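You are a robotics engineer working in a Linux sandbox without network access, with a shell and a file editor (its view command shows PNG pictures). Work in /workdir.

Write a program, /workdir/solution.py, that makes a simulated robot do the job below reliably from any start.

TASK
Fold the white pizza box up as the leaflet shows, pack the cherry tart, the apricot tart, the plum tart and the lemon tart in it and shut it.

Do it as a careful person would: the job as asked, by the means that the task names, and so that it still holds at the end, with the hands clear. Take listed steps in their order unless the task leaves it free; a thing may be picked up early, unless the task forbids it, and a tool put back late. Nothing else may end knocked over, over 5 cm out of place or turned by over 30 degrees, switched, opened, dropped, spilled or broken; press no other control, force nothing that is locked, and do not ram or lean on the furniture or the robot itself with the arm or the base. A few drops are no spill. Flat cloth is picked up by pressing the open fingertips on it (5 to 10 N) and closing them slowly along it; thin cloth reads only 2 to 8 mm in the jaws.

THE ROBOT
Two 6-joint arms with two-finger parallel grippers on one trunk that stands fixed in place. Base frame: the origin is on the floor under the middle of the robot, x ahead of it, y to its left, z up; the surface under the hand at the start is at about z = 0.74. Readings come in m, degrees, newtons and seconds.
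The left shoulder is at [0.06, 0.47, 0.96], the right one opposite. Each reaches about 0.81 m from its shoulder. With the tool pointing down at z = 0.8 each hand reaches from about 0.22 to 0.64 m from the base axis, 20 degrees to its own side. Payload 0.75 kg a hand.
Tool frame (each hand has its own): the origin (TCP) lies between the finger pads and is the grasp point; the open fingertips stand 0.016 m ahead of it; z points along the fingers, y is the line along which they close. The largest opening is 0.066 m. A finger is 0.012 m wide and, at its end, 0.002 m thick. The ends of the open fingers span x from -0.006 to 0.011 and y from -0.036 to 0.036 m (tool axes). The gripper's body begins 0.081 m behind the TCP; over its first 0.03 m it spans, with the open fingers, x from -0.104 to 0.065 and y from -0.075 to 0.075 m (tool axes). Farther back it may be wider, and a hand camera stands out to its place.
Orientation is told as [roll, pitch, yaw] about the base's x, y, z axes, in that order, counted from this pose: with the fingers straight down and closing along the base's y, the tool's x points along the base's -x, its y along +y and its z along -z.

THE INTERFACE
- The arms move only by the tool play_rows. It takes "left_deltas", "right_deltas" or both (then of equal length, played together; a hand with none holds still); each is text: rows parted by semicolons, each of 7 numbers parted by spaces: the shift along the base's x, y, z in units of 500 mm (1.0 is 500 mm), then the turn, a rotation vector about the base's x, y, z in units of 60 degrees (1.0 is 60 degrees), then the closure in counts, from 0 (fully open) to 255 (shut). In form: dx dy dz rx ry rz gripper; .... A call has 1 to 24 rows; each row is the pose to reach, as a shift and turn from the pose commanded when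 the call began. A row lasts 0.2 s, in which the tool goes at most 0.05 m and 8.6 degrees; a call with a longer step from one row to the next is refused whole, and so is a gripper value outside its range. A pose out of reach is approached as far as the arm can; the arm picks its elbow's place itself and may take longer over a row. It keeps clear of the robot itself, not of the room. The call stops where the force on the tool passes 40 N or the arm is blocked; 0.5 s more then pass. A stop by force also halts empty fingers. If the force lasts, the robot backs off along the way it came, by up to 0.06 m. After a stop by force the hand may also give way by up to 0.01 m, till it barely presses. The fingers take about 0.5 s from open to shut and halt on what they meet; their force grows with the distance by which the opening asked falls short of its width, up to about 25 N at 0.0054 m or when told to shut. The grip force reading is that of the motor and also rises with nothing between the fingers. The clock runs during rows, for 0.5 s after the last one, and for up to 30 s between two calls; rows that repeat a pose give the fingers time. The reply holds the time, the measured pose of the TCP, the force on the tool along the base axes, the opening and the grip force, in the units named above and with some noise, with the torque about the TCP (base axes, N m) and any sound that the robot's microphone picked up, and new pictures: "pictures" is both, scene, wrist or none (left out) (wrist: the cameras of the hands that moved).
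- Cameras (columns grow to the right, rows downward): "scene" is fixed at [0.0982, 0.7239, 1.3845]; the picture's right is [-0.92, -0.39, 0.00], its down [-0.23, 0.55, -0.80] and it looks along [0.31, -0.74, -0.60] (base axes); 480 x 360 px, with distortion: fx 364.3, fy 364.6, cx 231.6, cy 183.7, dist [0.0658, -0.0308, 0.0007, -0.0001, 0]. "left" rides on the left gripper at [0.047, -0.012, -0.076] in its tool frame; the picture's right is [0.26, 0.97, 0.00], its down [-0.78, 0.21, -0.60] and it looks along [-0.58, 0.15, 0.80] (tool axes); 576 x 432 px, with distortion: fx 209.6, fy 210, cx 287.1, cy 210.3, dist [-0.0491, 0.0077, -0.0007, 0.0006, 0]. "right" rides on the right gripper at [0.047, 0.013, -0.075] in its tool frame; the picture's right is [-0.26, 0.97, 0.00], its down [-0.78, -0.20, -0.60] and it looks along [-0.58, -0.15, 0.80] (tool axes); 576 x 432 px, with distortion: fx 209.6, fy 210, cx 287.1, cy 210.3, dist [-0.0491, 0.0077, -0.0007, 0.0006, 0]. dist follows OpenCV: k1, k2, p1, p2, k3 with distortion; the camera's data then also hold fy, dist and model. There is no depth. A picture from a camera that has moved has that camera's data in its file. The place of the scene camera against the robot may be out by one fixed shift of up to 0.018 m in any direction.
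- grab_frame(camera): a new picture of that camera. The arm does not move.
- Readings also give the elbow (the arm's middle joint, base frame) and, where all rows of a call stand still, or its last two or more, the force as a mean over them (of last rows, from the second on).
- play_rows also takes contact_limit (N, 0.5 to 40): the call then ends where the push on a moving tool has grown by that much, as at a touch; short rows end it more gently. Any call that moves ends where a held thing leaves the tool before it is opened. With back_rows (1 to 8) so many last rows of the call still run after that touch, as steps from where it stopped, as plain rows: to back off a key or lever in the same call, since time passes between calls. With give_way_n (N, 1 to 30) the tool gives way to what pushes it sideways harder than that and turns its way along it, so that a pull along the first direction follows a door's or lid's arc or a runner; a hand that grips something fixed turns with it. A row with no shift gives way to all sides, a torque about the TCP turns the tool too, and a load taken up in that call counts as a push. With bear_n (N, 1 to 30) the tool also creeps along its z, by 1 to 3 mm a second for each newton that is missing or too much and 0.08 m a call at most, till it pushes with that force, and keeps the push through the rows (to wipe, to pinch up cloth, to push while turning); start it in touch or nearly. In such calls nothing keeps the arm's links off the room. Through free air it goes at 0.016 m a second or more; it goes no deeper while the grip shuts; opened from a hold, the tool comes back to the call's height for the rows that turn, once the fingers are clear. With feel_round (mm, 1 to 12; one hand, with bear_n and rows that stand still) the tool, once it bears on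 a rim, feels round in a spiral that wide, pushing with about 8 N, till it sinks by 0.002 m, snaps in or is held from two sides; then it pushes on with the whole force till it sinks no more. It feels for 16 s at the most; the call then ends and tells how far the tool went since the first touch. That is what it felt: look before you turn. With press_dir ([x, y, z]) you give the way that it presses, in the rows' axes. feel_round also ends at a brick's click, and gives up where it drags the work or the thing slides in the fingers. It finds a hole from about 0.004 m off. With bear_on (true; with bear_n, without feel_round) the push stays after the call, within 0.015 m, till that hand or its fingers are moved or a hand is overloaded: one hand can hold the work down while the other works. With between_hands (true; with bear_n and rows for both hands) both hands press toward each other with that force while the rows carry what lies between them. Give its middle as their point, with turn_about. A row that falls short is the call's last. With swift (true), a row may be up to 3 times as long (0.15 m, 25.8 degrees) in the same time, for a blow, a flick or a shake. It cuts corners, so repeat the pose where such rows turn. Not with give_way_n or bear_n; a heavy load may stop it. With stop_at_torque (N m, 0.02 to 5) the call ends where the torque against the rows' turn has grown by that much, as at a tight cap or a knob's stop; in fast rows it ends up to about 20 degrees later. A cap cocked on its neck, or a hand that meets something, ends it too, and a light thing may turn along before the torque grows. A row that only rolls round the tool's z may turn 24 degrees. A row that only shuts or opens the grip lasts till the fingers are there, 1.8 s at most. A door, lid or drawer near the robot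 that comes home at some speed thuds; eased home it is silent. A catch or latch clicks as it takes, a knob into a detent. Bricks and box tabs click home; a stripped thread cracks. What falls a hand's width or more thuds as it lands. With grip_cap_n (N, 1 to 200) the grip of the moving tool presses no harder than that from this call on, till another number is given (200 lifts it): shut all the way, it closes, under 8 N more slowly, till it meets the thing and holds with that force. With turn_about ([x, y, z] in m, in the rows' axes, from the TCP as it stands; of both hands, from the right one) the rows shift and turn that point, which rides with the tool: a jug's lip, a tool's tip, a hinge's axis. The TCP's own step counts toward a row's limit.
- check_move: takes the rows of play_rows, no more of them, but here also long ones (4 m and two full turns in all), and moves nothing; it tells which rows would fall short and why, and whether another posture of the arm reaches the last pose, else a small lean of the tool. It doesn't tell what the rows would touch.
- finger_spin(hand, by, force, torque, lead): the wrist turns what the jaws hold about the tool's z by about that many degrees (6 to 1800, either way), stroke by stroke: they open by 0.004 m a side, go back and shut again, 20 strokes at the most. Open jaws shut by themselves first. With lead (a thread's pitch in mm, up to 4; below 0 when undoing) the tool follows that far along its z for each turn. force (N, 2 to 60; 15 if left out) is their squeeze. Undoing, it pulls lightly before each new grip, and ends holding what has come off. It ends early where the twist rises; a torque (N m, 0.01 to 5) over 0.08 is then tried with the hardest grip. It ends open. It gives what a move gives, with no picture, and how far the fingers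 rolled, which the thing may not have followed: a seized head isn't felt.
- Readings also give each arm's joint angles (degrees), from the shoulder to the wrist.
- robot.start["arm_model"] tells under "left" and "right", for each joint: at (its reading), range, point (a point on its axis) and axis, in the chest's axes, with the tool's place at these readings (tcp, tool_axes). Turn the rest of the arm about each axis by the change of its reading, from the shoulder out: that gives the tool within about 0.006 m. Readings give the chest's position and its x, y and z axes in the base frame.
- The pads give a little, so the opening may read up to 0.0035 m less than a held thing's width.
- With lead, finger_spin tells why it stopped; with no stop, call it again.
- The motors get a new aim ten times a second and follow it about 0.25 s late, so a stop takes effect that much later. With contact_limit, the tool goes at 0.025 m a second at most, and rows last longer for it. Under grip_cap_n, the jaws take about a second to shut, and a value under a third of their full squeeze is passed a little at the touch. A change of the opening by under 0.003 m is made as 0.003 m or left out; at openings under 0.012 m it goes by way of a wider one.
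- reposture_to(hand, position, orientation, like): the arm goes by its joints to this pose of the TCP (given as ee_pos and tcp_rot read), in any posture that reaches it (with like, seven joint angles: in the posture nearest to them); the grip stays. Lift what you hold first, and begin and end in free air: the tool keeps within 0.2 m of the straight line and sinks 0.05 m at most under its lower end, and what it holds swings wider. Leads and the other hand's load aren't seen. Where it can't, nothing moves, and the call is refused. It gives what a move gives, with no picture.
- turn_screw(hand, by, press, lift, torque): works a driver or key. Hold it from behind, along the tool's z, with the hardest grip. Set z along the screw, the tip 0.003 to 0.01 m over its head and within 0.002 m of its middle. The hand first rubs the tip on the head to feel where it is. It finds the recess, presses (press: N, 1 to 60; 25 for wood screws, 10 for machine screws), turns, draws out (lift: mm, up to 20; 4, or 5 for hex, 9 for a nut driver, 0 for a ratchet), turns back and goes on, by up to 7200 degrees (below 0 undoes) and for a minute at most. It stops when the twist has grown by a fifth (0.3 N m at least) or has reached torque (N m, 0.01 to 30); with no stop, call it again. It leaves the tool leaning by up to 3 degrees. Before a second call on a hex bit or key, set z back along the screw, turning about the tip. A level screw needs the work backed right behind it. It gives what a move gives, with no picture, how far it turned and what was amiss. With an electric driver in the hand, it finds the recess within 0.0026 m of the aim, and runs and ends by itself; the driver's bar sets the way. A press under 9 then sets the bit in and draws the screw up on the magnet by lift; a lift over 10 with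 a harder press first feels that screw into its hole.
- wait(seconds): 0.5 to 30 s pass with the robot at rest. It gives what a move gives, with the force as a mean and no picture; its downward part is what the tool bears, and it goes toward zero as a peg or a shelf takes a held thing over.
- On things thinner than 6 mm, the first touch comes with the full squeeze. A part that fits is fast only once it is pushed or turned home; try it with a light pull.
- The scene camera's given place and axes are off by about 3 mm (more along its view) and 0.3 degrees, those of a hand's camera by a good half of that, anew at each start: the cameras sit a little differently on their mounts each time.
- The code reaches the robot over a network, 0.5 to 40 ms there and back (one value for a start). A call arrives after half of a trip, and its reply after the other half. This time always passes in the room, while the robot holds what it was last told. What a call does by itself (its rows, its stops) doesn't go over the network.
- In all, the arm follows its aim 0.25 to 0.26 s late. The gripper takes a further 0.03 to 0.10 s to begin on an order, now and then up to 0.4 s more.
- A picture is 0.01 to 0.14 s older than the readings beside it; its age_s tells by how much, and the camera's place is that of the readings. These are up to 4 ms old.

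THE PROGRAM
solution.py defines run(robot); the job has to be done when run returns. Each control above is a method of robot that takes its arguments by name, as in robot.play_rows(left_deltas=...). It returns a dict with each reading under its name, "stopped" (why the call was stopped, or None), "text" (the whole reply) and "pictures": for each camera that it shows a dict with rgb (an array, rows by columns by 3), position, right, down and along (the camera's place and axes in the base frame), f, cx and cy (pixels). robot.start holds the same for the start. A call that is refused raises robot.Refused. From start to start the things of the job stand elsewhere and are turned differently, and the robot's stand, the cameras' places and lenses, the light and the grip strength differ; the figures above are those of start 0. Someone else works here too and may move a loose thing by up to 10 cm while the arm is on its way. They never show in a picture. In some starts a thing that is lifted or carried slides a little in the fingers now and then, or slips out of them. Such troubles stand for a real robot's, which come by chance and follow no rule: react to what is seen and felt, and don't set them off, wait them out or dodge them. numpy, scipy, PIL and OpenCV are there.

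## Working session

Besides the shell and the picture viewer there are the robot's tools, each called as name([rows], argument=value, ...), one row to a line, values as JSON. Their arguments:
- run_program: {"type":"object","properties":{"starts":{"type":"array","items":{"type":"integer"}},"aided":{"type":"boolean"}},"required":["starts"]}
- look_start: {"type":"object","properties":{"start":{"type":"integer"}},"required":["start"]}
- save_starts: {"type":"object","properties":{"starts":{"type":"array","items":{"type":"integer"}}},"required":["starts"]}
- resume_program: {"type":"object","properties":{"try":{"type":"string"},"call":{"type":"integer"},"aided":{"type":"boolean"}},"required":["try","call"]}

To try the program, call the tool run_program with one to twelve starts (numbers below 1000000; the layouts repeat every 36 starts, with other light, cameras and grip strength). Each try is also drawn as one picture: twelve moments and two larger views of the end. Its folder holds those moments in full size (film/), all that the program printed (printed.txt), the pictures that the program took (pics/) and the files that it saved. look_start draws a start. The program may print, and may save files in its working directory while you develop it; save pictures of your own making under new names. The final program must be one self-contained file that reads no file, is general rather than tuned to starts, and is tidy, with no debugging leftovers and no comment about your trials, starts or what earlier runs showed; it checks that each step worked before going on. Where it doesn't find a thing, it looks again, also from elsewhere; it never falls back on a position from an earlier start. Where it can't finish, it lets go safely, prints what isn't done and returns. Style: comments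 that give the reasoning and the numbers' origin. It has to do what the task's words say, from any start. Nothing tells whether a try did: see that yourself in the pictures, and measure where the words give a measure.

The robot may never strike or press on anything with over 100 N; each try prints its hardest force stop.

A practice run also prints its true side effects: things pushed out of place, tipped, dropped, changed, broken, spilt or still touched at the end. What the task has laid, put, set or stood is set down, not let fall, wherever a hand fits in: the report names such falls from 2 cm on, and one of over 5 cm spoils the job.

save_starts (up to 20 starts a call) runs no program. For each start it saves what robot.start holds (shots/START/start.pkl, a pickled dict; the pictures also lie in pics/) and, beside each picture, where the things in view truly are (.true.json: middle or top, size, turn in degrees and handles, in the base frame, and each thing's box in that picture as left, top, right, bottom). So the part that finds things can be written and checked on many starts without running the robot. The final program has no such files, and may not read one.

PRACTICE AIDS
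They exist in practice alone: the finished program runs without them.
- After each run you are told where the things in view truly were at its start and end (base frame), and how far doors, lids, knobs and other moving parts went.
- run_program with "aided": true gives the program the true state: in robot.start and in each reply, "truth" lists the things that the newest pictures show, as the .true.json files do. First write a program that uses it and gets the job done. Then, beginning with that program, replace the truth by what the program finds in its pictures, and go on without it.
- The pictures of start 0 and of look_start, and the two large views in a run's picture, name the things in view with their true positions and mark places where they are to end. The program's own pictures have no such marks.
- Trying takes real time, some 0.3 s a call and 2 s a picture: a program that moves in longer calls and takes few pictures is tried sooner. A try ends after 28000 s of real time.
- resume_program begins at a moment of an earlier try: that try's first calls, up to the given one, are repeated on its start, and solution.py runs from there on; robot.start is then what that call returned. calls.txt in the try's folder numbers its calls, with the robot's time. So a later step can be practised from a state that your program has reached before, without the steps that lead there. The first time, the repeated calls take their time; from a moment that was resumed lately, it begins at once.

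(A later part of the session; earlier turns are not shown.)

```bash
cd /workdir && cat src/p3_see.py
```

```text
# ---------------------------------------------------------------------------------------------
# Seeing. One Kalman filter holds the errors of both arms and of the scene camera, the place of
# the box and the angle of each fold. Every picture corrects it by the card's edges.

def block(xs, ys, zs):
    return np.array([(x, y, z) for x in xs for y in ys for z in zs]) * MM


def finger_corners(width, s):
    """Corners of a finger in the tool frame: a wedge that thickens toward its root."""
    w = width / 2 / MM
    levels = [((-0.5, 9.5), (0, 2.5), 16), ((-12, 25), (2, 21), -36), ((-17, 32), (3, 25), -49), ((-19, 27), (4, 26), -68)]
    return np.vstack([block(xs, [s * (w + y) for y in ys], [z]) for xs, ys, z in levels])


def arm_solids(arm):
    """Corner points of convex solids that cover an arm: those that its own camera may see, and the rest."""
    p, R, _, points = arm.true_pose(arm.q)
    jaws = [finger_corners(arm.width, s) for s in SIDES]
    if arm.opening == 0 and arm.width > 30 * MM:        # a tart is between them
        jaws.append(block((-22, 28), (-28, 28), (0, 22)))
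    body = [block((-35, 35), (-70, 70), (-70, -125)), block((-110, 65), (-25, 25), (-75, -135)),
            block((-35, 35), (-35, 35), (-125, -225))]
    cube = block((-45, 45), (-45, 45), (-45, 45))
    links = [np.vstack([points[a] + cube, points[b] + cube]) for a, b in ((0, 1), (1, 2), (2, 4))]
    return [solid @ R.T + p for solid in jaws] + links[:2], [solid @ R.T + p for solid in body] + links[2:]


# The robot's own shelf, just over the table; in short lengths, since a long one bends in the lens
SHELF = [block((50, 178), (y, y + 110), (765, 810)) for y in range(-550, 550, 110)]
CELL = 3 * MM       # PLAN is a grid over all of the table that the arms can reach
PLAN = np.stack(np.meshgrid(np.arange(0.08, 0.82, CELL), np.arange(-0.74, 0.74, CELL), indexing="ij"), 2)


class View:
    """One picture with its lens; the camera's pose comes from the filter."""

    def __init__(self, picture, arm=None):
        self.arm = arm
        self.rgb = cv2.GaussianBlur(picture["rgb"].astype(np.float32), (0, 0), 0.7)
        self.shade = np.log(self.rgb.mean(2) + 12)
        self.warmth = (self.rgb[..., 0] - self.rgb[..., 2]) / (self.rgb.sum(2) + 30)
        self.focal = np.array([picture["f"], picture.get("fy", picture["f"])])
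        self.centre = np.array([picture["cx"], picture["cy"]])
        self.dist = np.array(picture.get("dist", np.zeros(5)), float)
        axes = Rotation.from_matrix(np.column_stack([picture[k] for k in ("right", "down", "along")])).as_matrix()
        self.told = np.array(picture["position"], float), axes
        self.eye, self.axes = self.told
        if arm:
            self.q, (p, R) = arm.q.copy(), arm.reading
            self.mount = R.T @ (self.eye - p), R.T @ axes

    def project(self, points):
        """Pixels of points, and whether each lies before the camera and in the picture."""
        local = (points - self.eye) @ self.axes
        xy = local[:, :2] / np.maximum(local[:, 2:], 0.004)
        r2 = (xy ** 2).sum(1, keepdims=True)
        k1, k2, p1, p2, k3 = self.dist
        r = np.minimum(r2, 3.5 if self.arm else 1.0)    # the lens model holds only so far out
        cross = 2 * xy[:, :1] * xy[:, 1:]
        tangential = (r2 == r) * (cross * [p1, p2] + (r + 2 * xy ** 2) * [p2, p1])
        pixels = (xy * (1 + r * (k1 + r * (k2 + r * k3))) + tangential) * self.focal + self.centre
        inside = (pixels > 3).all(1) & (pixels < np.array(self.shade.shape[::-1]) - 4).all(1)
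        return pixels, inside & (local[:, 2] > 0.02)

    def plan(self, level, *layers):
        """Layers of the picture as they lie on a level plane (PLAN), and where that is in sight."""
        pixels, seen = self.project(np.column_stack([PLAN.reshape(-1, 2), np.full(PLAN.size // 2, level)]))
        pixels = pixels.astype(np.float32).reshape(PLAN.shape)
        hidden, *layers = (cv2.remap(layer, pixels, None, cv2.INTER_LINEAR) for layer in (self.hidden, *layers))
        steep = np.linalg.norm(PLAN - self.eye[:2], axis=2) < 2.5 * (self.eye[2] - level)
        return seen.reshape(steep.shape) & steep & (hidden == 0), *layers

    def hide(self, solids):
        """Mark the pixels behind these solids as unusable."""
        mask = np.zeros(self.shade.shape, np.uint8)
        for corners in solids:
            depth = (corners - self.eye) @ self.axes[:, 2] - 0.005
            a, b = np.nonzero((depth[:, None] > 0) & (depth[None] <= 0))
            cuts = corners[a] + (corners[b] - corners[a]) * (depth[a] / (depth[a] - depth[b]))[:, None]
            front = np.vstack([corners[depth > 0], cuts])
            if len(front) > 2:
                # straight edges bend in the lens, so points between the corners count too
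                between = np.vstack([(front[:, None] * t + front[None] * (1 - t)).reshape(-1, 3) for t in (0.25, 0.5)])
                pixels = np.clip(self.project(between)[0], -20000, 20000)
                cv2.fillConvexPoly(mask, cv2.convexHull(pixels.astype(np.int32)), 1)
        if self.arm:
            mask[int(0.8 * len(mask)):] = 1             # the finger rail
        self.hidden = cv2.dilate(mask, np.ones((11, 11) if self.arm else (5, 5), np.uint8))

    def across(self, points, along):
        """Pixels, image normals, and pixels per metre across lines through these points."""
        pixels, seen = self.project(points)
        slopes = np.stack([(self.project(points + 1e-4 * e)[0] - pixels) / 1e-4 for e in np.eye(3)], 2)
        tangent = np.einsum("nij,nj->ni", slopes, along)
        normal = tangent[:, ::-1] * [1, -1] / (np.linalg.norm(tangent, axis=1)[:, None] + 1e-9)
        return pixels, seen, normal, np.einsum("ni,nij->nj", normal, slopes), np.linalg.norm(tangent, axis=1)

    def profiles(self, pixels, normal, half):
        """Brightness (log) and warmth across lines in half-pixel steps, and where they may be used."""
        steps = np.arange(-half, half + 0.1, 0.5)
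        rows, cols = (pixels[:, i:i + 1] + normal[:, i:i + 1] * steps for i in (1, 0))
        shade, warmth = (sum(map_coordinates(layer, [rows + d * normal[:, :1], cols - d * normal[:, 1:]], order=1,
                                             mode="nearest") for d in (-2, 0, 2)) / 3
                         for layer in (self.shade, self.warmth))
        return steps, shade, warmth, map_coordinates(self.hidden, [rows, cols], order=0, cval=1) == 0


def peak(steps, score, strength):
    """Place of the best-scoring crest in each row of strengths, refined on a parabola."""
    a, b, c = strength[:, :-2], strength[:, 1:-1], strength[:, 2:]
    score = score[:, 1:-1] * (b >= a) * (b >= c)
    best = np.arange(len(score)), score.argmax(1)
    shift = 0.25 * (a - c)[best] / np.minimum((a - 2 * b + c)[best], -1e-9)
    return steps[1:-1][best[1]] + np.clip(shift, -0.25, 0.25), score[best] > 0


ARM_STATE = {"left": slice(0, 30), "right": slice(30, 60)}
SCENE, PLACE, TILT, FOLDS = slice(60, 66), slice(66, 69), slice(69, 72), slice(72, 72 + len(NAMES))
SIZE = FOLDS.stop
YAW = TILT.start + 2
VAGUE = 12              # a fold in more doubt than this (degrees) is looked for, not just corrected
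# A finger's outline as its camera sees it, from and to (tool frame, y outward from the pad):
# its end, its far ridge and its near ridge. Measured in pictures.
FINGER_LINES = np.array([[(8, -0.3, 16), (1, -0.3, 16)], [(-1.7, 0, 13), (-7.7, 1.5, -4)],
                         [(8.7, 6, 13), (13.3, 9.8, -4)]]) * MM


class World:
    def __init__(self, start):
        self.x = np.zeros(SIZE)
        self.x[PLACE.start + 2] = TABLE + CARD / 2
        self.P = np.diag(np.r_[ARM_SPREAD, ARM_SPREAD, [10 * MM] * 3, [0.3 * DEG] * 3, 0.02, 0.02, 0.3 * MM,
                               0.05 * DEG, 0.05 * DEG, 3 * DEG, [0.2 * DEG] * len(NAMES)] ** 2)
        self.arms = {hand: Arm(hand, start, self.x[ARM_STATE[hand]]) for hand in HANDS}
        self.locked = False             # whether the front wall's tabs are in their slots

    # ---- the box as now believed

    @property
    def sense(self):
        """1 with the lid to the robot's left. With -1 the box's frame is mirrored, so that
        its x still points away from the robot and the hands merely swap their parts."""
        return 1 if np.cos(self.x[YAW]) > 0 else -1

    def box_axes(self):
        return turn(UP * self.x[YAW]) * [self.sense, 1, 1]

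    def at(self, x, y, z=0.0):
        """Base-frame point for millimetres in the box's frame, z counted from the table."""
        return np.r_[self.x[PLACE][:2], TABLE] + self.towards(x, y, z) * MM

    def towards(self, x, y, z=0.0):
        return self.box_axes() @ np.array([x, y, z], float)

    def local(self, point):
        return self.box_axes().T @ (point - self.at(0, 0)) / MM

    def angle(self, name):
        return self.x[FOLDS][NAMES.index(name)] / DEG

    def doubt(self, name):
        k = FOLDS.start + NAMES.index(name)
        return np.sqrt(self.P[k, k]) / DEG

    def frames(self, **angles):
        folds = self.x[FOLDS].copy()
        for name, angle in angles.items():
            folds[NAMES.index(name)] = angle * DEG
        return panel_frames(turn(np.r_[self.x[TILT][:2], 0]) @ self.box_axes(), self.x[PLACE], folds)

    def corners(self):
        """The corners of each panel as it now stands."""
        return [np.c_[PANELS[name][3], np.zeros(len(PANELS[name][3]))] @ R.T + t for name, (R, t) in self.frames().items()]

    def top(self):
        """Height of the box's highest corner over the table (mm)."""
        return (np.vstack(self.corners())[:, 2].max() - TABLE) / MM

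    def reset(self, k, value, spread):
        self.x[k] = value
        self.P[k, :] = self.P[:, k] = 0
        self.P[k, k] = spread ** 2

    def expect(self, name, angle, spread):
        self.reset(FOLDS.start + NAMES.index(name), angle * DEG, spread * DEG)

    def lock(self):
        self.locked = True
        for name, angle in LOCKED_FOLDS.items():
            self.expect(name, angle, 0.3)

    def forget_play(self, arm):
        for k in np.arange(SIZE)[ARM_STATE[arm.name]][PLAY]:
            self.reset(k, 0, JOINT_PLAY)

    def loosen(self, shift, x=0, y=0):
        """Allow for the box having slid by (x, y), give or take shift (mm), for its raised folds
        having crept, and for the joints' play."""
        self.x[PLACE] += self.towards(x, y) * MM
        spread = np.zeros(SIZE)
        spread[PLACE][:2], spread[YAW] = shift * MM, shift / 3 * DEG
        spread[FOLDS] = [DEG * (self.angle(name) > 3 and self.doubt(name) < 3 and not (self.locked and name in LOCKED_FOLDS))
                         for name in NAMES]
        for state in ARM_STATE.values():
            spread[state][PLAY] = JOINT_PLAY / 3
        self.P += np.diag(spread ** 2)

    # ---- cameras

    def view(self, name, picture):
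        view = View(picture, self.arms.get(name))
        self.aim(view)
        solids = list(SHELF)
        for hand, arm in self.arms.items():
            ahead, behind = arm_solids(arm)
            solids += ahead if hand == name else ahead + behind
        view.hide(solids)
        return view

    def aim(self, view):
        """Set the view's true pose; return how its shift and turn follow the state."""
        by_state = np.zeros((6, SIZE))
        if view.arm is None:
            view.eye, view.axes = view.told[0] + self.x[SCENE][:3], turn(self.x[SCENE][3:]) @ view.told[1]
            by_state[:, SCENE] = np.eye(6)
            return by_state
        arm, e = view.arm, view.arm.errors
        p, R, axes, points = arm.true_pose(view.q)
        view.eye, view.axes = p + R @ (view.mount[0] + e[EYE_SHIFT]), R @ turn(e[EYE_TURN]) @ view.mount[1]
        J = by_state[:, ARM_STATE[arm.name]]
        J[:, ZERO] = J[:, PLAY] = np.vstack([np.cross(axes, view.eye - points).T, axes.T])
        J[:, FLEX] = J[:, ZERO] * levers(p, R, axes, points)
        J[:3, FOOT_SHIFT], J[:3, EYE_SHIFT], J[3:, EYE_TURN] = np.eye(3), R, R
        J[:, FOOT_TURN] = np.vstack([-skew(view.eye - points[0]), np.eye(3)])
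        return by_state

    # ---- measuring

    def marks_in(self, view, frames, chosen):
        """Those of the chosen marks that this view should show, and what each should look like."""
        if self.angle("top") + self.angle("inner") > 170:
            chosen = chosen & ~MARK_IN_HEM
        panel, kind = MARK_PANEL[chosen], MARK_KIND[chosen]
        Rs, ts = (np.array([frames[name][i] for name in NAMES]) for i in (0, 1))
        R = Rs[panel]
        points = np.einsum("nij,nj->ni", R, MARK_POINT[chosen]) + ts[panel]
        out, face = np.einsum("nij,nj->ni", R, MARK_OUT[chosen]), R[:, :, 2]
        _, seen, normal, slope, stretch = view.across(points, np.cross(face, out))
        scale = np.linalg.norm(slope, axis=1) + 1e-9
        facing = (slope * out).sum(1) / scale
        normal, slope = (v * np.where(facing < 0, -1, 1)[:, None] for v in (normal, slope))
        back = view.eye - points
        thick = (slope * face).sum(1) * CARD            # pixels that the cut covers
        band = (kind == FLUTED) & ((back * out).sum(1) > 0) & (np.abs(thick) > 2.5)
        # a band is seen even edge-on, so its line of sight is tried a little clear of the card
        seen &= (band | (np.abs(facing) > 0.08)) & (
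            first_hit(frames, view.eye, points + out * MM * band[:, None])[1] > np.linalg.norm(back, axis=1) - 4 * MM)
        # white card ends at the face that lies farther out in the picture; at a brown cut, at the nearer face
        nearer = points + face * (np.sign((back * face).sum(1)) * CARD / 2)[:, None]
        rim = points + face * (np.sign(thick) * CARD / 2)[:, None]
        beyond = slope / scale[:, None] ** 2
        behind = first_hit(frames, view.eye, rim + 1.5 * beyond)[0]
        level = (behind >= 0) & (np.abs((Rs[behind, :, 2] * face).sum(1)) > 0.97)
        line = (kind == SLOT) | (kind == HINGE) & level
        clear = (behind < 0) & (first_hit(frames, view.eye, rim + 5 * beyond)[0] < 0) & ~line & ~band
        step = (behind >= 0) & ~level & ~line & ~band
        near_face = line | step & (kind == HINGE) | (kind == FLUTED)
        points = np.where(band[:, None], points, np.where(near_face[:, None], nearer, rim))
        # beyond x = 0.63 the white leaflet or the wall may lie behind an edge, so that it needn't show
        ground = view.eye[:2] - back[:, :2] * ((view.eye[2] - TABLE) / np.maximum(back[:, 2], 1e-6))[:, None]
        dark = (ground[:, 0] < 0.63) & (np.abs(ground[:, 1]) < 0.6)
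        marks = dict(panel=panel, points=points, pixels=view.project(points)[0], normal=normal, slope=slope,
                     clear=clear, band=band, slot=kind == SLOT, line=line, sure=clear | band | (kind == SLOT),
                     due=clear & dark | band | (kind == SLOT),
                     weight=np.minimum(1.0, stretch * 5.5 * MM / 7))    # crowded marks repeat one another
        return {key: value[seen & (clear | band | line | step)] for key, value in marks.items()}

    def strengths(self, view, marks, half):
        """How much each place across the marks looks as it should; 1 is the least that counts."""
        steps, shade, warmth, usable = view.profiles(marks["pixels"], marks["normal"], half + 4)
        fall = -2 * gaussian_filter1d(shade, 1.5, axis=1, order=1)
        dip, ridge = (gaussian_filter1d(v - v.mean(1, keepdims=True), 5, axis=1, order=2, truncate=5) * 25
                      for v in (shade, -warmth))
        clear, band, slot, line = (marks[key][:, None] for key in ("clear", "band", "slot", "line"))
        # card is over twice as bright as the table; folds and creases differ by a few per cent
        strength = np.select([clear, band, slot, line], [fall / 0.06, ridge / 0.012, dip / 0.05, dip / 0.008],
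                             np.abs(fall) / 0.012)
        strength[~marks["sure"][:, None] & (gaussian_filter1d(np.abs(fall), 4, axis=1) > 0.07)] = 0
        return steps[8:-8], strength[:, 8:-8] * usable[:, 8:-8], usable[:, 8:-8]

    def jacobian(self, view, frames, marks):
        """Change of each mark's place across its line with the state."""
        points, slope = marks["points"], marks["slope"]
        H = -np.hstack([slope, np.cross(points - view.eye, slope)]) @ self.aim(view)
        H[:, PLACE], H[:, TILT] = slope, np.cross(points - self.x[PLACE], slope)
        for k, name in enumerate(NAMES[1:], 1):
            (R, t), (_, point, axis, _) = frames[name], PANELS[name]
            lever = np.cross(points - R @ point - t, slope) @ (R @ axis) * self.sense
            H[:, FOLDS.start + k] = MOVED_BY[marks["panel"], k] * lever
        return H

    def vague(self):
        return np.sqrt(np.diag(self.P)[FOLDS]) > VAGUE * DEG

    def update(self, views):
        """Fit the state to the views. Returns the share of the card's outline found in place."""
        start, inverse = self.x.copy(), np.linalg.inv(self.P)
        chosen = ~MOVED_BY[MARK_PANEL][:, self.vague()].any(1)
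        # the search band starts as wide as the doubt and narrows to the sharpness of an edge
        for narrow in (1, 0.8, 0.6, 0.45, 0.3, 0.2, 0.12, 0.06, 0, 0):
            frames, information, pull, tally = self.frames(), inverse.copy(), inverse @ (start - self.x), np.zeros(2)
            for view in views:
                self.aim(view)
                marks = self.marks_in(view, frames, chosen)
                if not len(marks["panel"]):
                    continue
                H = self.jacobian(view, frames, marks)
                wide = 1.2 + narrow * np.minimum(np.sqrt(((H @ self.P) * H).sum(1)), 16)
                steps, strength, usable = self.strengths(view, marks, np.ceil(2.5 * wide.max()))
                near = np.exp(-0.5 * (steps / (1.5 * wide[:, None])) ** 2) * (np.abs(steps) < 2.5 * wide[:, None])
                offset, ok = peak(steps, np.sqrt(np.maximum(strength, 0)) * (strength > 1) * near, strength)
                ok &= marks["sure"] | (wide < 4)        # faint lines are mistaken from afar
                noise = np.where(marks["sure"], 1.0, 2.5) * np.maximum(1, wide / 2)
                weight = ok * marks["weight"] / noise ** 2 / (1 + (offset / wide) ** 2) ** 2
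                information += (H * weight[:, None]).T @ H
                pull += H.T @ (weight * offset)
                counted = marks["due"] * usable[:, len(steps) // 2] * marks["weight"]
                tally += (counted * ok * (np.abs(offset) < 2)).sum(), counted.sum()
            self.x += np.linalg.solve(information, pull)
        self.P = np.linalg.inv(information)
        for view in views:
            self.aim(view)
        return tally[0] / max(tally[1], 10)

    def agreement(self, views, frames, chosen):
        """Chosen marks that are found near their place, less half of those that are missing."""
        total = 0.0
        for view in views:
            marks = self.marks_in(view, frames, chosen)
            if len(marks["panel"]):
                _, strength, usable = self.strengths(view, marks, 3)
                found = np.clip(strength.max(1) - 0.5, 0, 1)
                total += (marks["weight"] * usable.all(1) * np.select([marks["due"], marks["sure"]], [1.5 * found - 0.5, found], 0.2 * found - 0.1)).sum()
        return total

    def scan(self, views, name):
        """The angle at which a vague fold best agrees with the views; None if none does."""
        k = NAMES.index(name)
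        others = self.vague() & (np.arange(len(NAMES)) != k)
        chosen = MOVED_BY[MARK_PANEL, k] & ~MOVED_BY[MARK_PANEL][:, others].any(1)
        middle, doubt = self.angle(name), self.doubt(name)
        angles = np.arange(max(-3, middle - 2 * doubt), min(110, middle + 2 * doubt), 2.0)
        scores = np.array([self.agreement(views, self.frames(**{name: angle}), chosen) for angle in angles])
        scores = gaussian_filter1d(scores, 0.7)
        return angles[scores.argmax()] if scores.max() > 1.5 else None

    def fit(self, views):
        """Like update, but vague folds are looked for first, with the box fitted without them."""
        names = [name for name, vague in zip(NAMES, self.vague()) if vague]
        if names:
            before = self.x.copy(), self.P.copy()
            self.update(views)
            found = {}
            for name in names:
                angle = self.scan(views, name)
                if angle is not None:
                    found[name] = angle
                    self.expect(name, angle, 4)
            self.x[:], self.P = before
            for name, angle in found.items():
                self.expect(name, angle, 4)
        return self.update(views)

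    # ---- finding the box afresh

    def likeness(self, view, card):
        """For each cell of PLAN: how well the card's outline would fit with the box shifted there."""
        half = 150
        shape = np.zeros((2 * half + 1,) * 2, np.uint8)
        for corners in self.corners():
            rays = corners - view.eye
            shadow = view.eye + rays * ((TABLE - view.eye[2]) / np.minimum(rays[:, 2], -0.02))[:, None]
            cells = (shadow - self.x[PLACE])[:, 1::-1] / CELL + half
            cv2.fillConvexPoly(shape, np.round(np.clip(cells, -5000, 5000)).astype(np.int32), 1)
        around = cv2.dilate(shape, np.ones((17, 17), np.uint8)) - shape
        template = shape / max(shape.sum(), 1) - around / max(around.sum(), 1)
        return cv2.filter2D(card, -1, template.astype(np.float32), borderType=cv2.BORDER_CONSTANT)

    def search(self, views, turns, reach, blur):
        """Place and yaw, within these turns (degrees) and reach (m) of the present ones, at which
        the bright patch in the views best fits the box. The views may disagree by blur (m)."""
        cards = []
        for view in views:
            seen, shade, warmth = view.plan(TABLE, view.shade, view.warmth)
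            seen &= warmth < np.median(view.warmth) + 0.08      # neither crust nor a wooden floor
            levels = np.clip(shade * 40, 0, 255).astype(np.uint8)
            split = cv2.threshold(levels[seen], 0, 255, cv2.THRESH_OTSU)[0] if seen.any() else 0
            cards.append((np.where(levels > split, 1, -1) * seen).astype(np.float32))
        within = np.linalg.norm(PLAN - self.x[PLACE][:2], axis=2) < reach
        slack = np.ones((2 * int(blur / CELL) + 1,) * 2, np.uint8)
        yaw, results = self.x[YAW], []
        for change in turns:
            self.x[YAW] = yaw + change * DEG
            maps = [self.likeness(view, card) for view, card in zip(views, cards)]
            score = np.where(within, sum(cv2.dilate(m, slack) + m / 2 for m in maps), -np.inf)
            results.append((score.max(), *PLAN.reshape(-1, 2)[score.argmax()], self.x[YAW]))
        self.x[YAW] = yaw
        return max(results)[1:]

    def place(self, x, y, yaw, shift, turned):
        self.reset(PLACE.start, x, shift * MM)
        self.reset(PLACE.start + 1, y, shift * MM)
        self.reset(YAW, yaw, turned * DEG)

    # ---- the fingertips

    def sight_fingertips(self, view):
        """Learn from the outline of the open fingers how the camera sits; False if it doesn't show."""
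        arm, prior = view.arm, self.x.copy()
        lines = np.vstack([FINGER_LINES * [1, s, 1] + [0, s * arm.width / 2, 0] for s in SIDES])
        along = np.repeat(lines[:, 1] - lines[:, 0], 5, 0)
        points = np.repeat(lines[:, 0], 5, 0) + along * np.tile(np.linspace(0.1, 0.9, 5), 6)[:, None]
        inside = np.repeat(lines.reshape(2, -1, 3).mean(1), 15, 0)
        for half in (11, 6, 3, 3):
            self.aim(view)
            p, R = arm.true_pose(view.q)[:2]
            pixels, _, normal, slope, _ = view.across(points @ R.T + p, along @ R.T)
            outward = np.sign(((pixels - view.project(inside @ R.T + p)[0]) * normal).sum(1))
            steps, shade = view.profiles(pixels, normal * outward[:, None], half + 4)[:2]
            rise = gaussian_filter1d(np.exp(shade), 1.5, axis=1, order=1)[:, 8:-8]
            offset, ok = peak(steps[8:-8], rise * (rise > 0.03 * np.exp(shade[:, 8:-8])), rise)
            H = np.zeros((len(points), SIZE))
            H[:, ARM_STATE[arm.name]][:, EYE_SHIFT] = -slope @ R
            H[:, ARM_STATE[arm.name]][:, EYE_TURN] = -np.cross(points @ R.T + p - view.eye, slope) @ R
            noise = np.where(ok, 0.4 + 0.6 * np.abs(offset) / np.sqrt(half), 1e3)
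            gain = self.P @ H.T @ np.linalg.inv(H @ self.P @ H.T + np.diag(noise ** 2))
            self.x[:] = prior + gain @ (offset * outward + H @ (self.x - prior))
        if np.sum(ok & (np.abs(offset) < 0.7)) < 24:
            self.x[:] = prior
            return False
        self.P -= gain @ H @ self.P
        return True


def table_edge(view):
    """The x at which the grey table begins, if the view shows the wooden floor before it; else 0."""
    seen, warmth = view.plan(TABLE, view.warmth)
    x, y = np.moveaxis(PLAN, 2, 0)
    seen &= np.abs(y) < 0.55
    if not seen[x > 0.35].any():
        return 0.0
    # Card is 0.04 warmer than the table, wood 0.13. So is a tart, but that is far shorter than 0.15 m.
    wood = seen & (warmth > np.median(warmth[seen & (x > 0.35)]) + 0.08)
    floor = (wood.sum(1) > np.maximum(0.4 * seen.sum(1), 0.15 / CELL)) & (x[:, 0] < 0.335)
    return (x[:, 0] * floor).max()


# ---- the tarts: dark cups, 56 mm wide and 22 mm high, with a rim of crust round the filling

TART_RADIUS, TART_TOP = 28 * MM, 21 * MM
# In the order of packing: hue of each filling (degrees, the table taken as grey), the log of its
# red against that of its crust, and its saturation; and by how much these vary.
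FILLINGS = {"cherry": (2, -0.37, 0.8), "apricot": (28, 0.06, 0.87), "plum": (-8, -0.85, 0.48), "lemon": (47, 0.08, 0.8)}
FILLING_SPREAD = np.array([10, 0.2, 0.1])


def ring(inner, outer):
    radius = np.hypot(*np.mgrid[-15:16, -15:16]) * CELL
    weights = np.clip(np.minimum(radius - inner, outer - radius) / CELL + 0.5, 0, 1)
    return (weights / weights.sum()).astype(np.float32)


def colour_of(filling, crust, table):
    """The figures of FILLINGS from these pixels. The glaze shines, so only the least blue quarter counts."""
    plain = filling[np.argsort(filling[:, 2])[:len(filling) // 4 + 1]].mean(0)
    red, green, blue = tint = plain / table
    return np.array([np.degrees(np.arctan2(np.sqrt(3) * (green - blue), 2 * red - green - blue)),
                     np.log((plain[0] + 8) / (np.median(crust[:, 0]) + 8)), np.ptp(tint) / tint.max()])


def find_tarts(view, level=TABLE):
    """name -> (middle, its spread in m) of the tarts standing on this level that the view shows."""
    seen, warmth, rgb = view.plan(level + TART_TOP, view.warmth, view.rgb)
    if not seen.any():
        return {}
    crust = np.clip((warmth - np.median(warmth[seen]) - 0.05) / 0.1, 0, 1)
    kernels = ring(21 * MM, TART_RADIUS), ring(TART_RADIUS + MM, 36 * MM), ring(6 * MM, 15 * MM)
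    shares = [np.maximum(cv2.filter2D(seen.astype(np.float32), -1, k), 1e-3) for k in kernels]
    rim, around = (cv2.filter2D(crust * seen, -1, kernels[k]) / shares[k] for k in (0, 1))
    score = (rim - around) * (np.minimum.reduce(shares) > 0.55)
    peaks = (score > 0.5) & (score == cv2.dilate(score, np.ones((15, 15), np.uint8)))
    guesses, found = [], {}
    for i, j in np.argwhere(peaks[2:-2, 2:-2]) + 2:
        near = slice(i - 2, i + 3), slice(j - 2, j + 3)
        weights = np.maximum(score[near] - 0.7 * score[i, j], 0)
        middle = np.einsum("ij,ijk->k", weights, PLAN[near]) / weights.sum()
        # an error of aim grows with the distance and with the slant of the view
        slanted = np.sum((np.r_[middle, level] - view.eye) ** 2) / (view.eye[2] - level)
        spread = MM + (0.02 if view.arm else 0.006) * slanted / shares[0][i, j] ** 2
        if spread < 16 * MM:
            radius = np.linalg.norm(PLAN - PLAN[i, j], axis=2) / MM
            colour = colour_of(*(rgb[seen & (radius > a) & (radius < b)] for a, b in ((5, 19), (21, 27))), np.median(rgb[seen], 0))
            guesses += [(np.linalg.norm((colour - usual) / FILLING_SPREAD), name, middle, spread) for name, usual in FILLINGS.items()]
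    for unlike, name, middle, spread in sorted(guesses, key=lambda guess: guess[0]):
        if unlike < 6 and name not in found and all(middle is not other for other, _ in found.values()):
            found[name] = middle, spread
    return found
```

```bash
cd /workdir && cat src/p2_box.py src/z_dbg.py
```

```text
# ---------------------------------------------------------------------------------------------
# The box. Its frame lies in the middle of the floor, half way through the card, with y toward
# the lid. All figures are millimetres measured on the flat blank; "+" and "-" name the two
# halves along x.

CARD = 2.8 * MM
SIDES = (-1, 1)


def strip(half, y0, y1):
    return [(-half, y0), (half, y0), (half, y1), (-half, y1)]


def make_panels():
    """name -> (parent, point on the hinge, hinge axis, convex outline)."""
    panels = {
        "floor": (None, (0, 0), (1, 0), strip(91.5, -96.6, 96.6)),
        "front": ("floor", (0, -96.6), (-1, 0), strip(91.5, -144.6, -96.6)),
        "top": ("front", (0, -144.6), (-1, 0), strip(88.5, -151.4, -144.6)),
        "inner": ("top", (0, -151.4), (-1, 0), [(-87, -199), (87, -199), (88.4, -151.4), (-88.4, -151.4)]),
        "back": ("floor", (0, 96.6), (1, 0), strip(91.5, 96.6, 144.6)),
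        "lid": ("back", (0, 144.6), (1, 0), strip(86.9, 144.6, 327.4)),
        "flap": ("lid", (0, 327.4), (1, 0), [(-82, 327.4), (82, 327.4), (72, 367), (-72, 367)]),
    }
    for s in SIDES:
        def mirrored(points):
            return [(s * x, y) for x, y in points][::s]
        side = named("side", s)
        panels[side] = ("floor", (s * 91.5, 0), (0, -s), mirrored(
            [(91.5, -93.2), (139.5, -93.2), (139.5, 93.2), (91.5, 93.2)]))
        panels[named("front ear", s)] = (side, (0, -93.2), (-1, 0), mirrored(
            [(94, -153.6), (129.5, -153.6), (137.8, -132), (137.8, -93.2), (94, -93.2)]))
        panels[named("back ear", s)] = (side, (0, 93.2), (1, 0), mirrored(
            [(94, 93.2), (138, 93.2), (138, 127), (128.6, 148), (94, 148)]))
        panels[named("wing", s)] = ("lid", (s * 86.9, 0), (0, -s), mirrored(
            [(86.9, 149), (99, 153), (112, 166.5), (127, 193.5), (127, 304.3), (86.9, 321)]))
    return {name: (parent, np.r_[point, 0] * MM, np.r_[axis, 0.0], np.array(outline) * MM)
            for name, (parent, point, axis, outline) in panels.items()}


def named(part, s):
    return part + ("+" if s > 0 else "-")


PANELS = make_panels()
NAMES = list(PANELS)
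# The angles at which the tabs hold these folds once they have clicked into their slots
LOCKED_FOLDS = {"front": 89.5, "top": 84, "inner": 95.5, "side-": 89, "side+": 89, "front ear-": 89.6, "front ear+": 89.6}


def lineage(name):
    return [] if name == "floor" else lineage(PANELS[name][0]) + [name]


def panel_frames(R, origin, angles):
    """name -> (R, t) that carries a point of the flat blank to its place; angles by NAMES."""
    frames = {"floor": (R, origin)}
    for name, angle in zip(NAMES[1:], angles[1:]):
        parent, point, axis, _ = PANELS[name]
        Rp, tp = frames[parent]
        Rc = Rp @ turn(axis * angle)
        frames[name] = Rc, tp + Rp @ point - Rc @ point
    return frames


def outline_edges(outline):
    """Start, direction, outward normal and length of each edge of an anticlockwise outline."""
    step = np.roll(outline, -1, 0) - outline
    length = np.linalg.norm(step, axis=1)
    along = step / length[:, None]
    return outline, along, along[:, ::-1] * [1, -1], length


EDGES = {name: outline_edges(PANELS[name][3]) for name in NAMES}


def on_hinge(name, point):
    _, origin, axis, _ = PANELS[name]
    return name != "floor" and abs(np.cross(axis, np.r_[point, 0] - origin)[2]) < 0.1 * MM


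def make_marks():
    """Points along the lines that show in a picture: (panel, point, outward normal, kind)."""
    marks = []
    for k, name in enumerate(NAMES[1:], 1):
        children = [c for c in NAMES if PANELS[c][0] == name]
        for start, along, out, length in zip(*EDGES[name]):
            middle = start + along * length / 2
            if length < 15 * MM or any(on_hinge(c, middle) for c in children):
                continue
            kind = HINGE if on_hinge(name, middle) else CUT if "lid" in lineage(name) and abs(out[0]) < 0.7 else FLUTED
            for t in np.linspace(4 * MM, length - 4 * MM, max(2, int(length / (5.5 * MM)))):
                point = start + along * t
                if name == "inner" and out[1] < -0.9:       # two tabs stand out by 3 mm
                    if min(abs(abs(point[0]) - x * MM) for x in (33.5, 67.5)) < 3 * MM:
                        continue
                    point = point + out * 3 * MM * (33.5 * MM < abs(point[0]) < 67.5 * MM)
                marks.append((k, *point, 0, *out, 0, kind))
    for x in np.arange(38, 66, 4.5):                        # the two slots in the floor
        marks += [(0, s * x * MM, -89.8 * MM, 0, 0, 1, 0, SLOT) for s in SIDES]
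    marks = np.array(marks)
    return marks[:, 0].astype(int), marks[:, 1:4], marks[:, 4:7], marks[:, 7].astype(int)


# Most cuts lay the flutes bare, a brown band; those across the lid look white.
CUT, FLUTED, HINGE, SLOT = range(4)
MARK_PANEL, MARK_POINT, MARK_OUT, MARK_KIND = make_marks()
MARK_IN_HEM = (MARK_KIND == SLOT) | np.array(["front ear" in NAMES[k] for k in MARK_PANEL])
MOVED_BY = np.array([[hinge in lineage(name) for hinge in NAMES] for name in NAMES])


def first_hit(frames, eye, points):
    """Panel that the ray from eye through each point meets first (-1: none), and how far off."""
    rays = points - eye
    rays = rays / np.linalg.norm(rays, axis=1)[:, None]
    which, reach = np.full(len(rays), -1), np.full(len(rays), np.inf)
    for k, name in enumerate(NAMES):
        R, t = frames[name]
        origin, local = R.T @ (eye - t), rays @ R
        far = -origin[2] / np.where(np.abs(local[:, 2]) < 1e-6, 1e-6, local[:, 2])
        start, _, out, _ = EDGES[name]
        outside = ((origin[:2] + far[:, None] * local[:, :2]) @ out.T - (start * out).sum(1)).max(1)
        hit = (far > 0) & (far < reach) & (outside < 0)
        which[hit], reach[hit] = k, far[hit]
    return which, reach


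# ======== development only ========
import sys, pickle, time, traceback, os, glob, json, copy
np.set_printoptions(precision=1, suppress=True, linewidth=220)
CFG = json.load(open('/workdir/cfg.json'))
TRUE = {'front': 'front wall', 'top': 'wall top', 'inner': 'inner wall', 'back': 'back wall', 'lid': 'lid', 'flap': 'lid flap'}
def true_name(n, sense):
    if n in TRUE: return 'white pizza box ' + TRUE[n]
    lr = 'right' if (n[-1] == '+') == (sense > 0) else 'left'
    return 'white pizza box %s %s' % (lr, n[:-1].replace('wing', 'lid wing'))
def short(n): return n.replace('front ear', 'fe').replace('back ear', 'be')
class Proxy:
    def __init__(s, robot):
        s._r = robot; s.start = robot.start; s.Refused = robot.Refused; s.log = []; s.truth = {}; s.job = None; s.base = 0; s.pics = 0
        s.time = robot.start.get('time', 0); s.last = robot.start; s.seen(robot.start)
    def seen(s, rep):
        s.fresh = set()
        for t in rep.get('truth') or []:
            s.truth[t['name']] = t; s.fresh.add(t['name'])
    def n(s): return s.base + len(s.log)
    def __getattr__(s, name):
        def call(**kw):
            where = [f.name for f in traceback.extract_stack()[:-1] if f.name not in ('move', 'play', 'call', 'arrive', 'guide', 'views', '<listcomp>', 'prepared', 'attempt', 'run', '<lambda>', 'dbg_observe')][-2:]
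            try: rep = getattr(s._r, name)(**kw)
            except Exception as e:
                s.log.append({'name': name, 'args': kw, 'rep': {}, 'refused': str(e), 'tag': where[-1]}); print('REFUSED', name, str(e)[:300]); raise
            s.log.append({'name': name, 'args': kw, 'rep': rep, 'tag': '/'.join(where)})
            W = s.job.world
            s.log[-1]['state'] = dict(x=W.x.copy(), P=W.P.astype(np.float32) if rep.get('pictures') else None, level={h: s.job.hands[h].level for h in HANDS}, goal={h: a.goal.copy() for h, a in W.arms.items()})
            if rep.get('pictures'): s.seen(rep); s.pics += 1
            if 'left_ee_pos' in rep: s.last = rep
            if rep.get('stopped'): print(s.n(), 'STOPPED', where, rep['stopped'][:110])
            for line in rep.get('text', '').split('\n'):
                if 'heard' in line.lower() or 'reach' in line: print(s.n(), 'TEXT', where, line[:200])
            if name == 'play_rows' and where[-1] in CFG.get('peek', []):
                cam = 'right' if 'right_deltas' in kw else 'left'
                pic = s._r.grab_frame(camera='right' if where[-1] == 'tuck_lid_in' else cam); s.log.append({'name': 'grab_frame', 'args': {}, 'rep': pic, 'tag': 'peek', 'state': s.log[-1]['state']}); s.seen(pic)
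                print(s.n() - 1, 'peek', where[-1], 'w%.1f f%.1f' % (rep[cam + '_width'] / MM, rep[cam + '_finger_force']), ' '.join('%s=%.0f' % (short(n), a) for n, a in true_angles(s).items() if true_name(n, W.sense) in s.fresh and a > 3 and not (W.locked and n in LOCKED_FOLDS)), np.array(s.truth.get('white pizza box wall top', {}).get('centre', [0, 0]))[:2] / MM)
            return rep
        return call
def true_angles(P):
    return {n: P.truth[true_name(n, P.job.world.sense)]['now'] for n in NAMES[1:] if true_name(n, P.job.world.sense) in P.truth}
def state_text(P, before):
    W = P.job.world; b = P.truth.get('white pizza box'); A = true_angles(P); txt = 'box %.0f %.0f %.1f' % (*W.x[PLACE][:2] / MM, W.x[YAW] / DEG)
    if b: txt += ' err %.1f %.1f %.1f' % (*(W.x[PLACE][:2] - b['centre'][:2]) / MM, (W.x[YAW] / DEG - b['yaw'] + 180) % 360 - 180)
    for k, n in enumerate(NAMES[1:], 1):
        if before[k] > 3.5 or n in A and abs(A[n] - W.angle(n)) > 4:
            txt += ' %s=%.1f~%.0f' % (short(n), W.angle(n), W.doubt(n)) + ('(%s%.1f)' % ('' if true_name(n, W.sense) in P.fresh else '?', A[n]) if n in A else '')
    return txt
_fit = World.fit
def dbg_fit(self, views):
    before = np.sqrt(np.diag(self.P)[FOLDS]) / DEG; q = _fit(self, views); P = PROXY
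    print(P.n(), ' ', P.log[-1]['tag'] if P.log else '', ''.join(v.arm.name[0] if v.arm else 's' for v in views), 'q%.2f' % q, state_text(P, before), 'play %.2f' % max(np.abs(a.errors[PLAY]).max() / DEG for a in self.arms.values()))
    return q
World.fit = dbg_fit
_sight = World.sight_fingertips
def dbg_sight(self, view):
    e = view.arm.errors[EYE_SHIFT].copy(); ok = _sight(self, view); print('   tips', view.arm.name, ok, e / MM, '->', view.arm.errors[EYE_SHIFT] / MM); return ok
World.sight_fingertips = dbg_sight
def run(robot):
    global PROXY
    sys.stdout = open('out.txt', 'w', buffering=1); t0 = time.time()
    P = PROXY = Proxy(robot); checks = {}; first = 0
    if 'arm_model' not in robot.start or robot.start.get('time', 0) > 0:
        run_dir, first = CFG['resume']
        c = pickle.load(open(sorted(glob.glob('/workdir/runs/%s*' % run_dir))[0] + '/checks.pkl', 'rb'))[first]
        P.start = c['start']; job = Job(P); P.base = c['call']; P.truth = {**c['truth'], **P.truth}
        job.world.x[:], job.world.P = c['x'], c['P']
        for k in ('tarts', 'clicks', 'packed'): setattr(job, k, c[k])
        for h, hand in job.hands.items():
            hand.level, hand.bias = c['hands'][h][:2]; hand.pin = c['hands'][h][2] if len(c['hands'][h]) > 2 else round(-c['arms'][h]['push'][2])
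            for k, v in c['arms'][h].items(): setattr(hand.arm, k, v)
        start = c['start']; job.edge = c.get('edge', 0.0); job.sides_raised = first > 4
        if job.clicks and first > 7: job.world.lock()
    else:
        job = Job(P); start = {k: v for k, v in robot.start.items() if k != 'pictures'}
    P.job = job
    try:
        for k, (what, step) in enumerate(job.steps()):
            if k < first: continue
            checks[k] = copy.deepcopy(dict(call=P.n(), start=start, x=job.world.x, P=job.world.P, tarts=job.tarts, clicks=job.clicks, packed=job.packed, edge=job.edge, truth=P.truth,
                hands={h: (v.level, v.bias, v.pin) for h, v in job.hands.items()}, arms={h: {f: getattr(a, f) for f in ('goal', 'sent', 'way', 'trim', 'opening', 'push', 'q', 'reading', 'width')} for h, a in job.world.arms.items()}))
            print('== STEP', k, what, 'call', P.n(), 't%.0f' % P.last.get('time', 0), 'real %.0f' % (time.time() - t0), 'level %.1f %.1f' % tuple(h.level for h in job.hands.values()), 'edge %.3f' % job.edge if k == 2 else '')
            if k >= CFG['until']: break
            if not job.attempt(what, step, CFG['tries']): print('GAVE UP'); break
        else:
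            print('DONE', P.n(), 'pics', P.pics, 'real %.0f' % (time.time() - t0), {short(n): round(a) for n, a in true_angles(P).items()}); job.finish()
    except Exception: print(traceback.format_exc())
    finally:
        pickle.dump({'start': robot.start, 'log': P.log, 'base': P.base}, open('log.pkl', 'wb')); pickle.dump(checks, open('checks.pkl', 'wb'))
```

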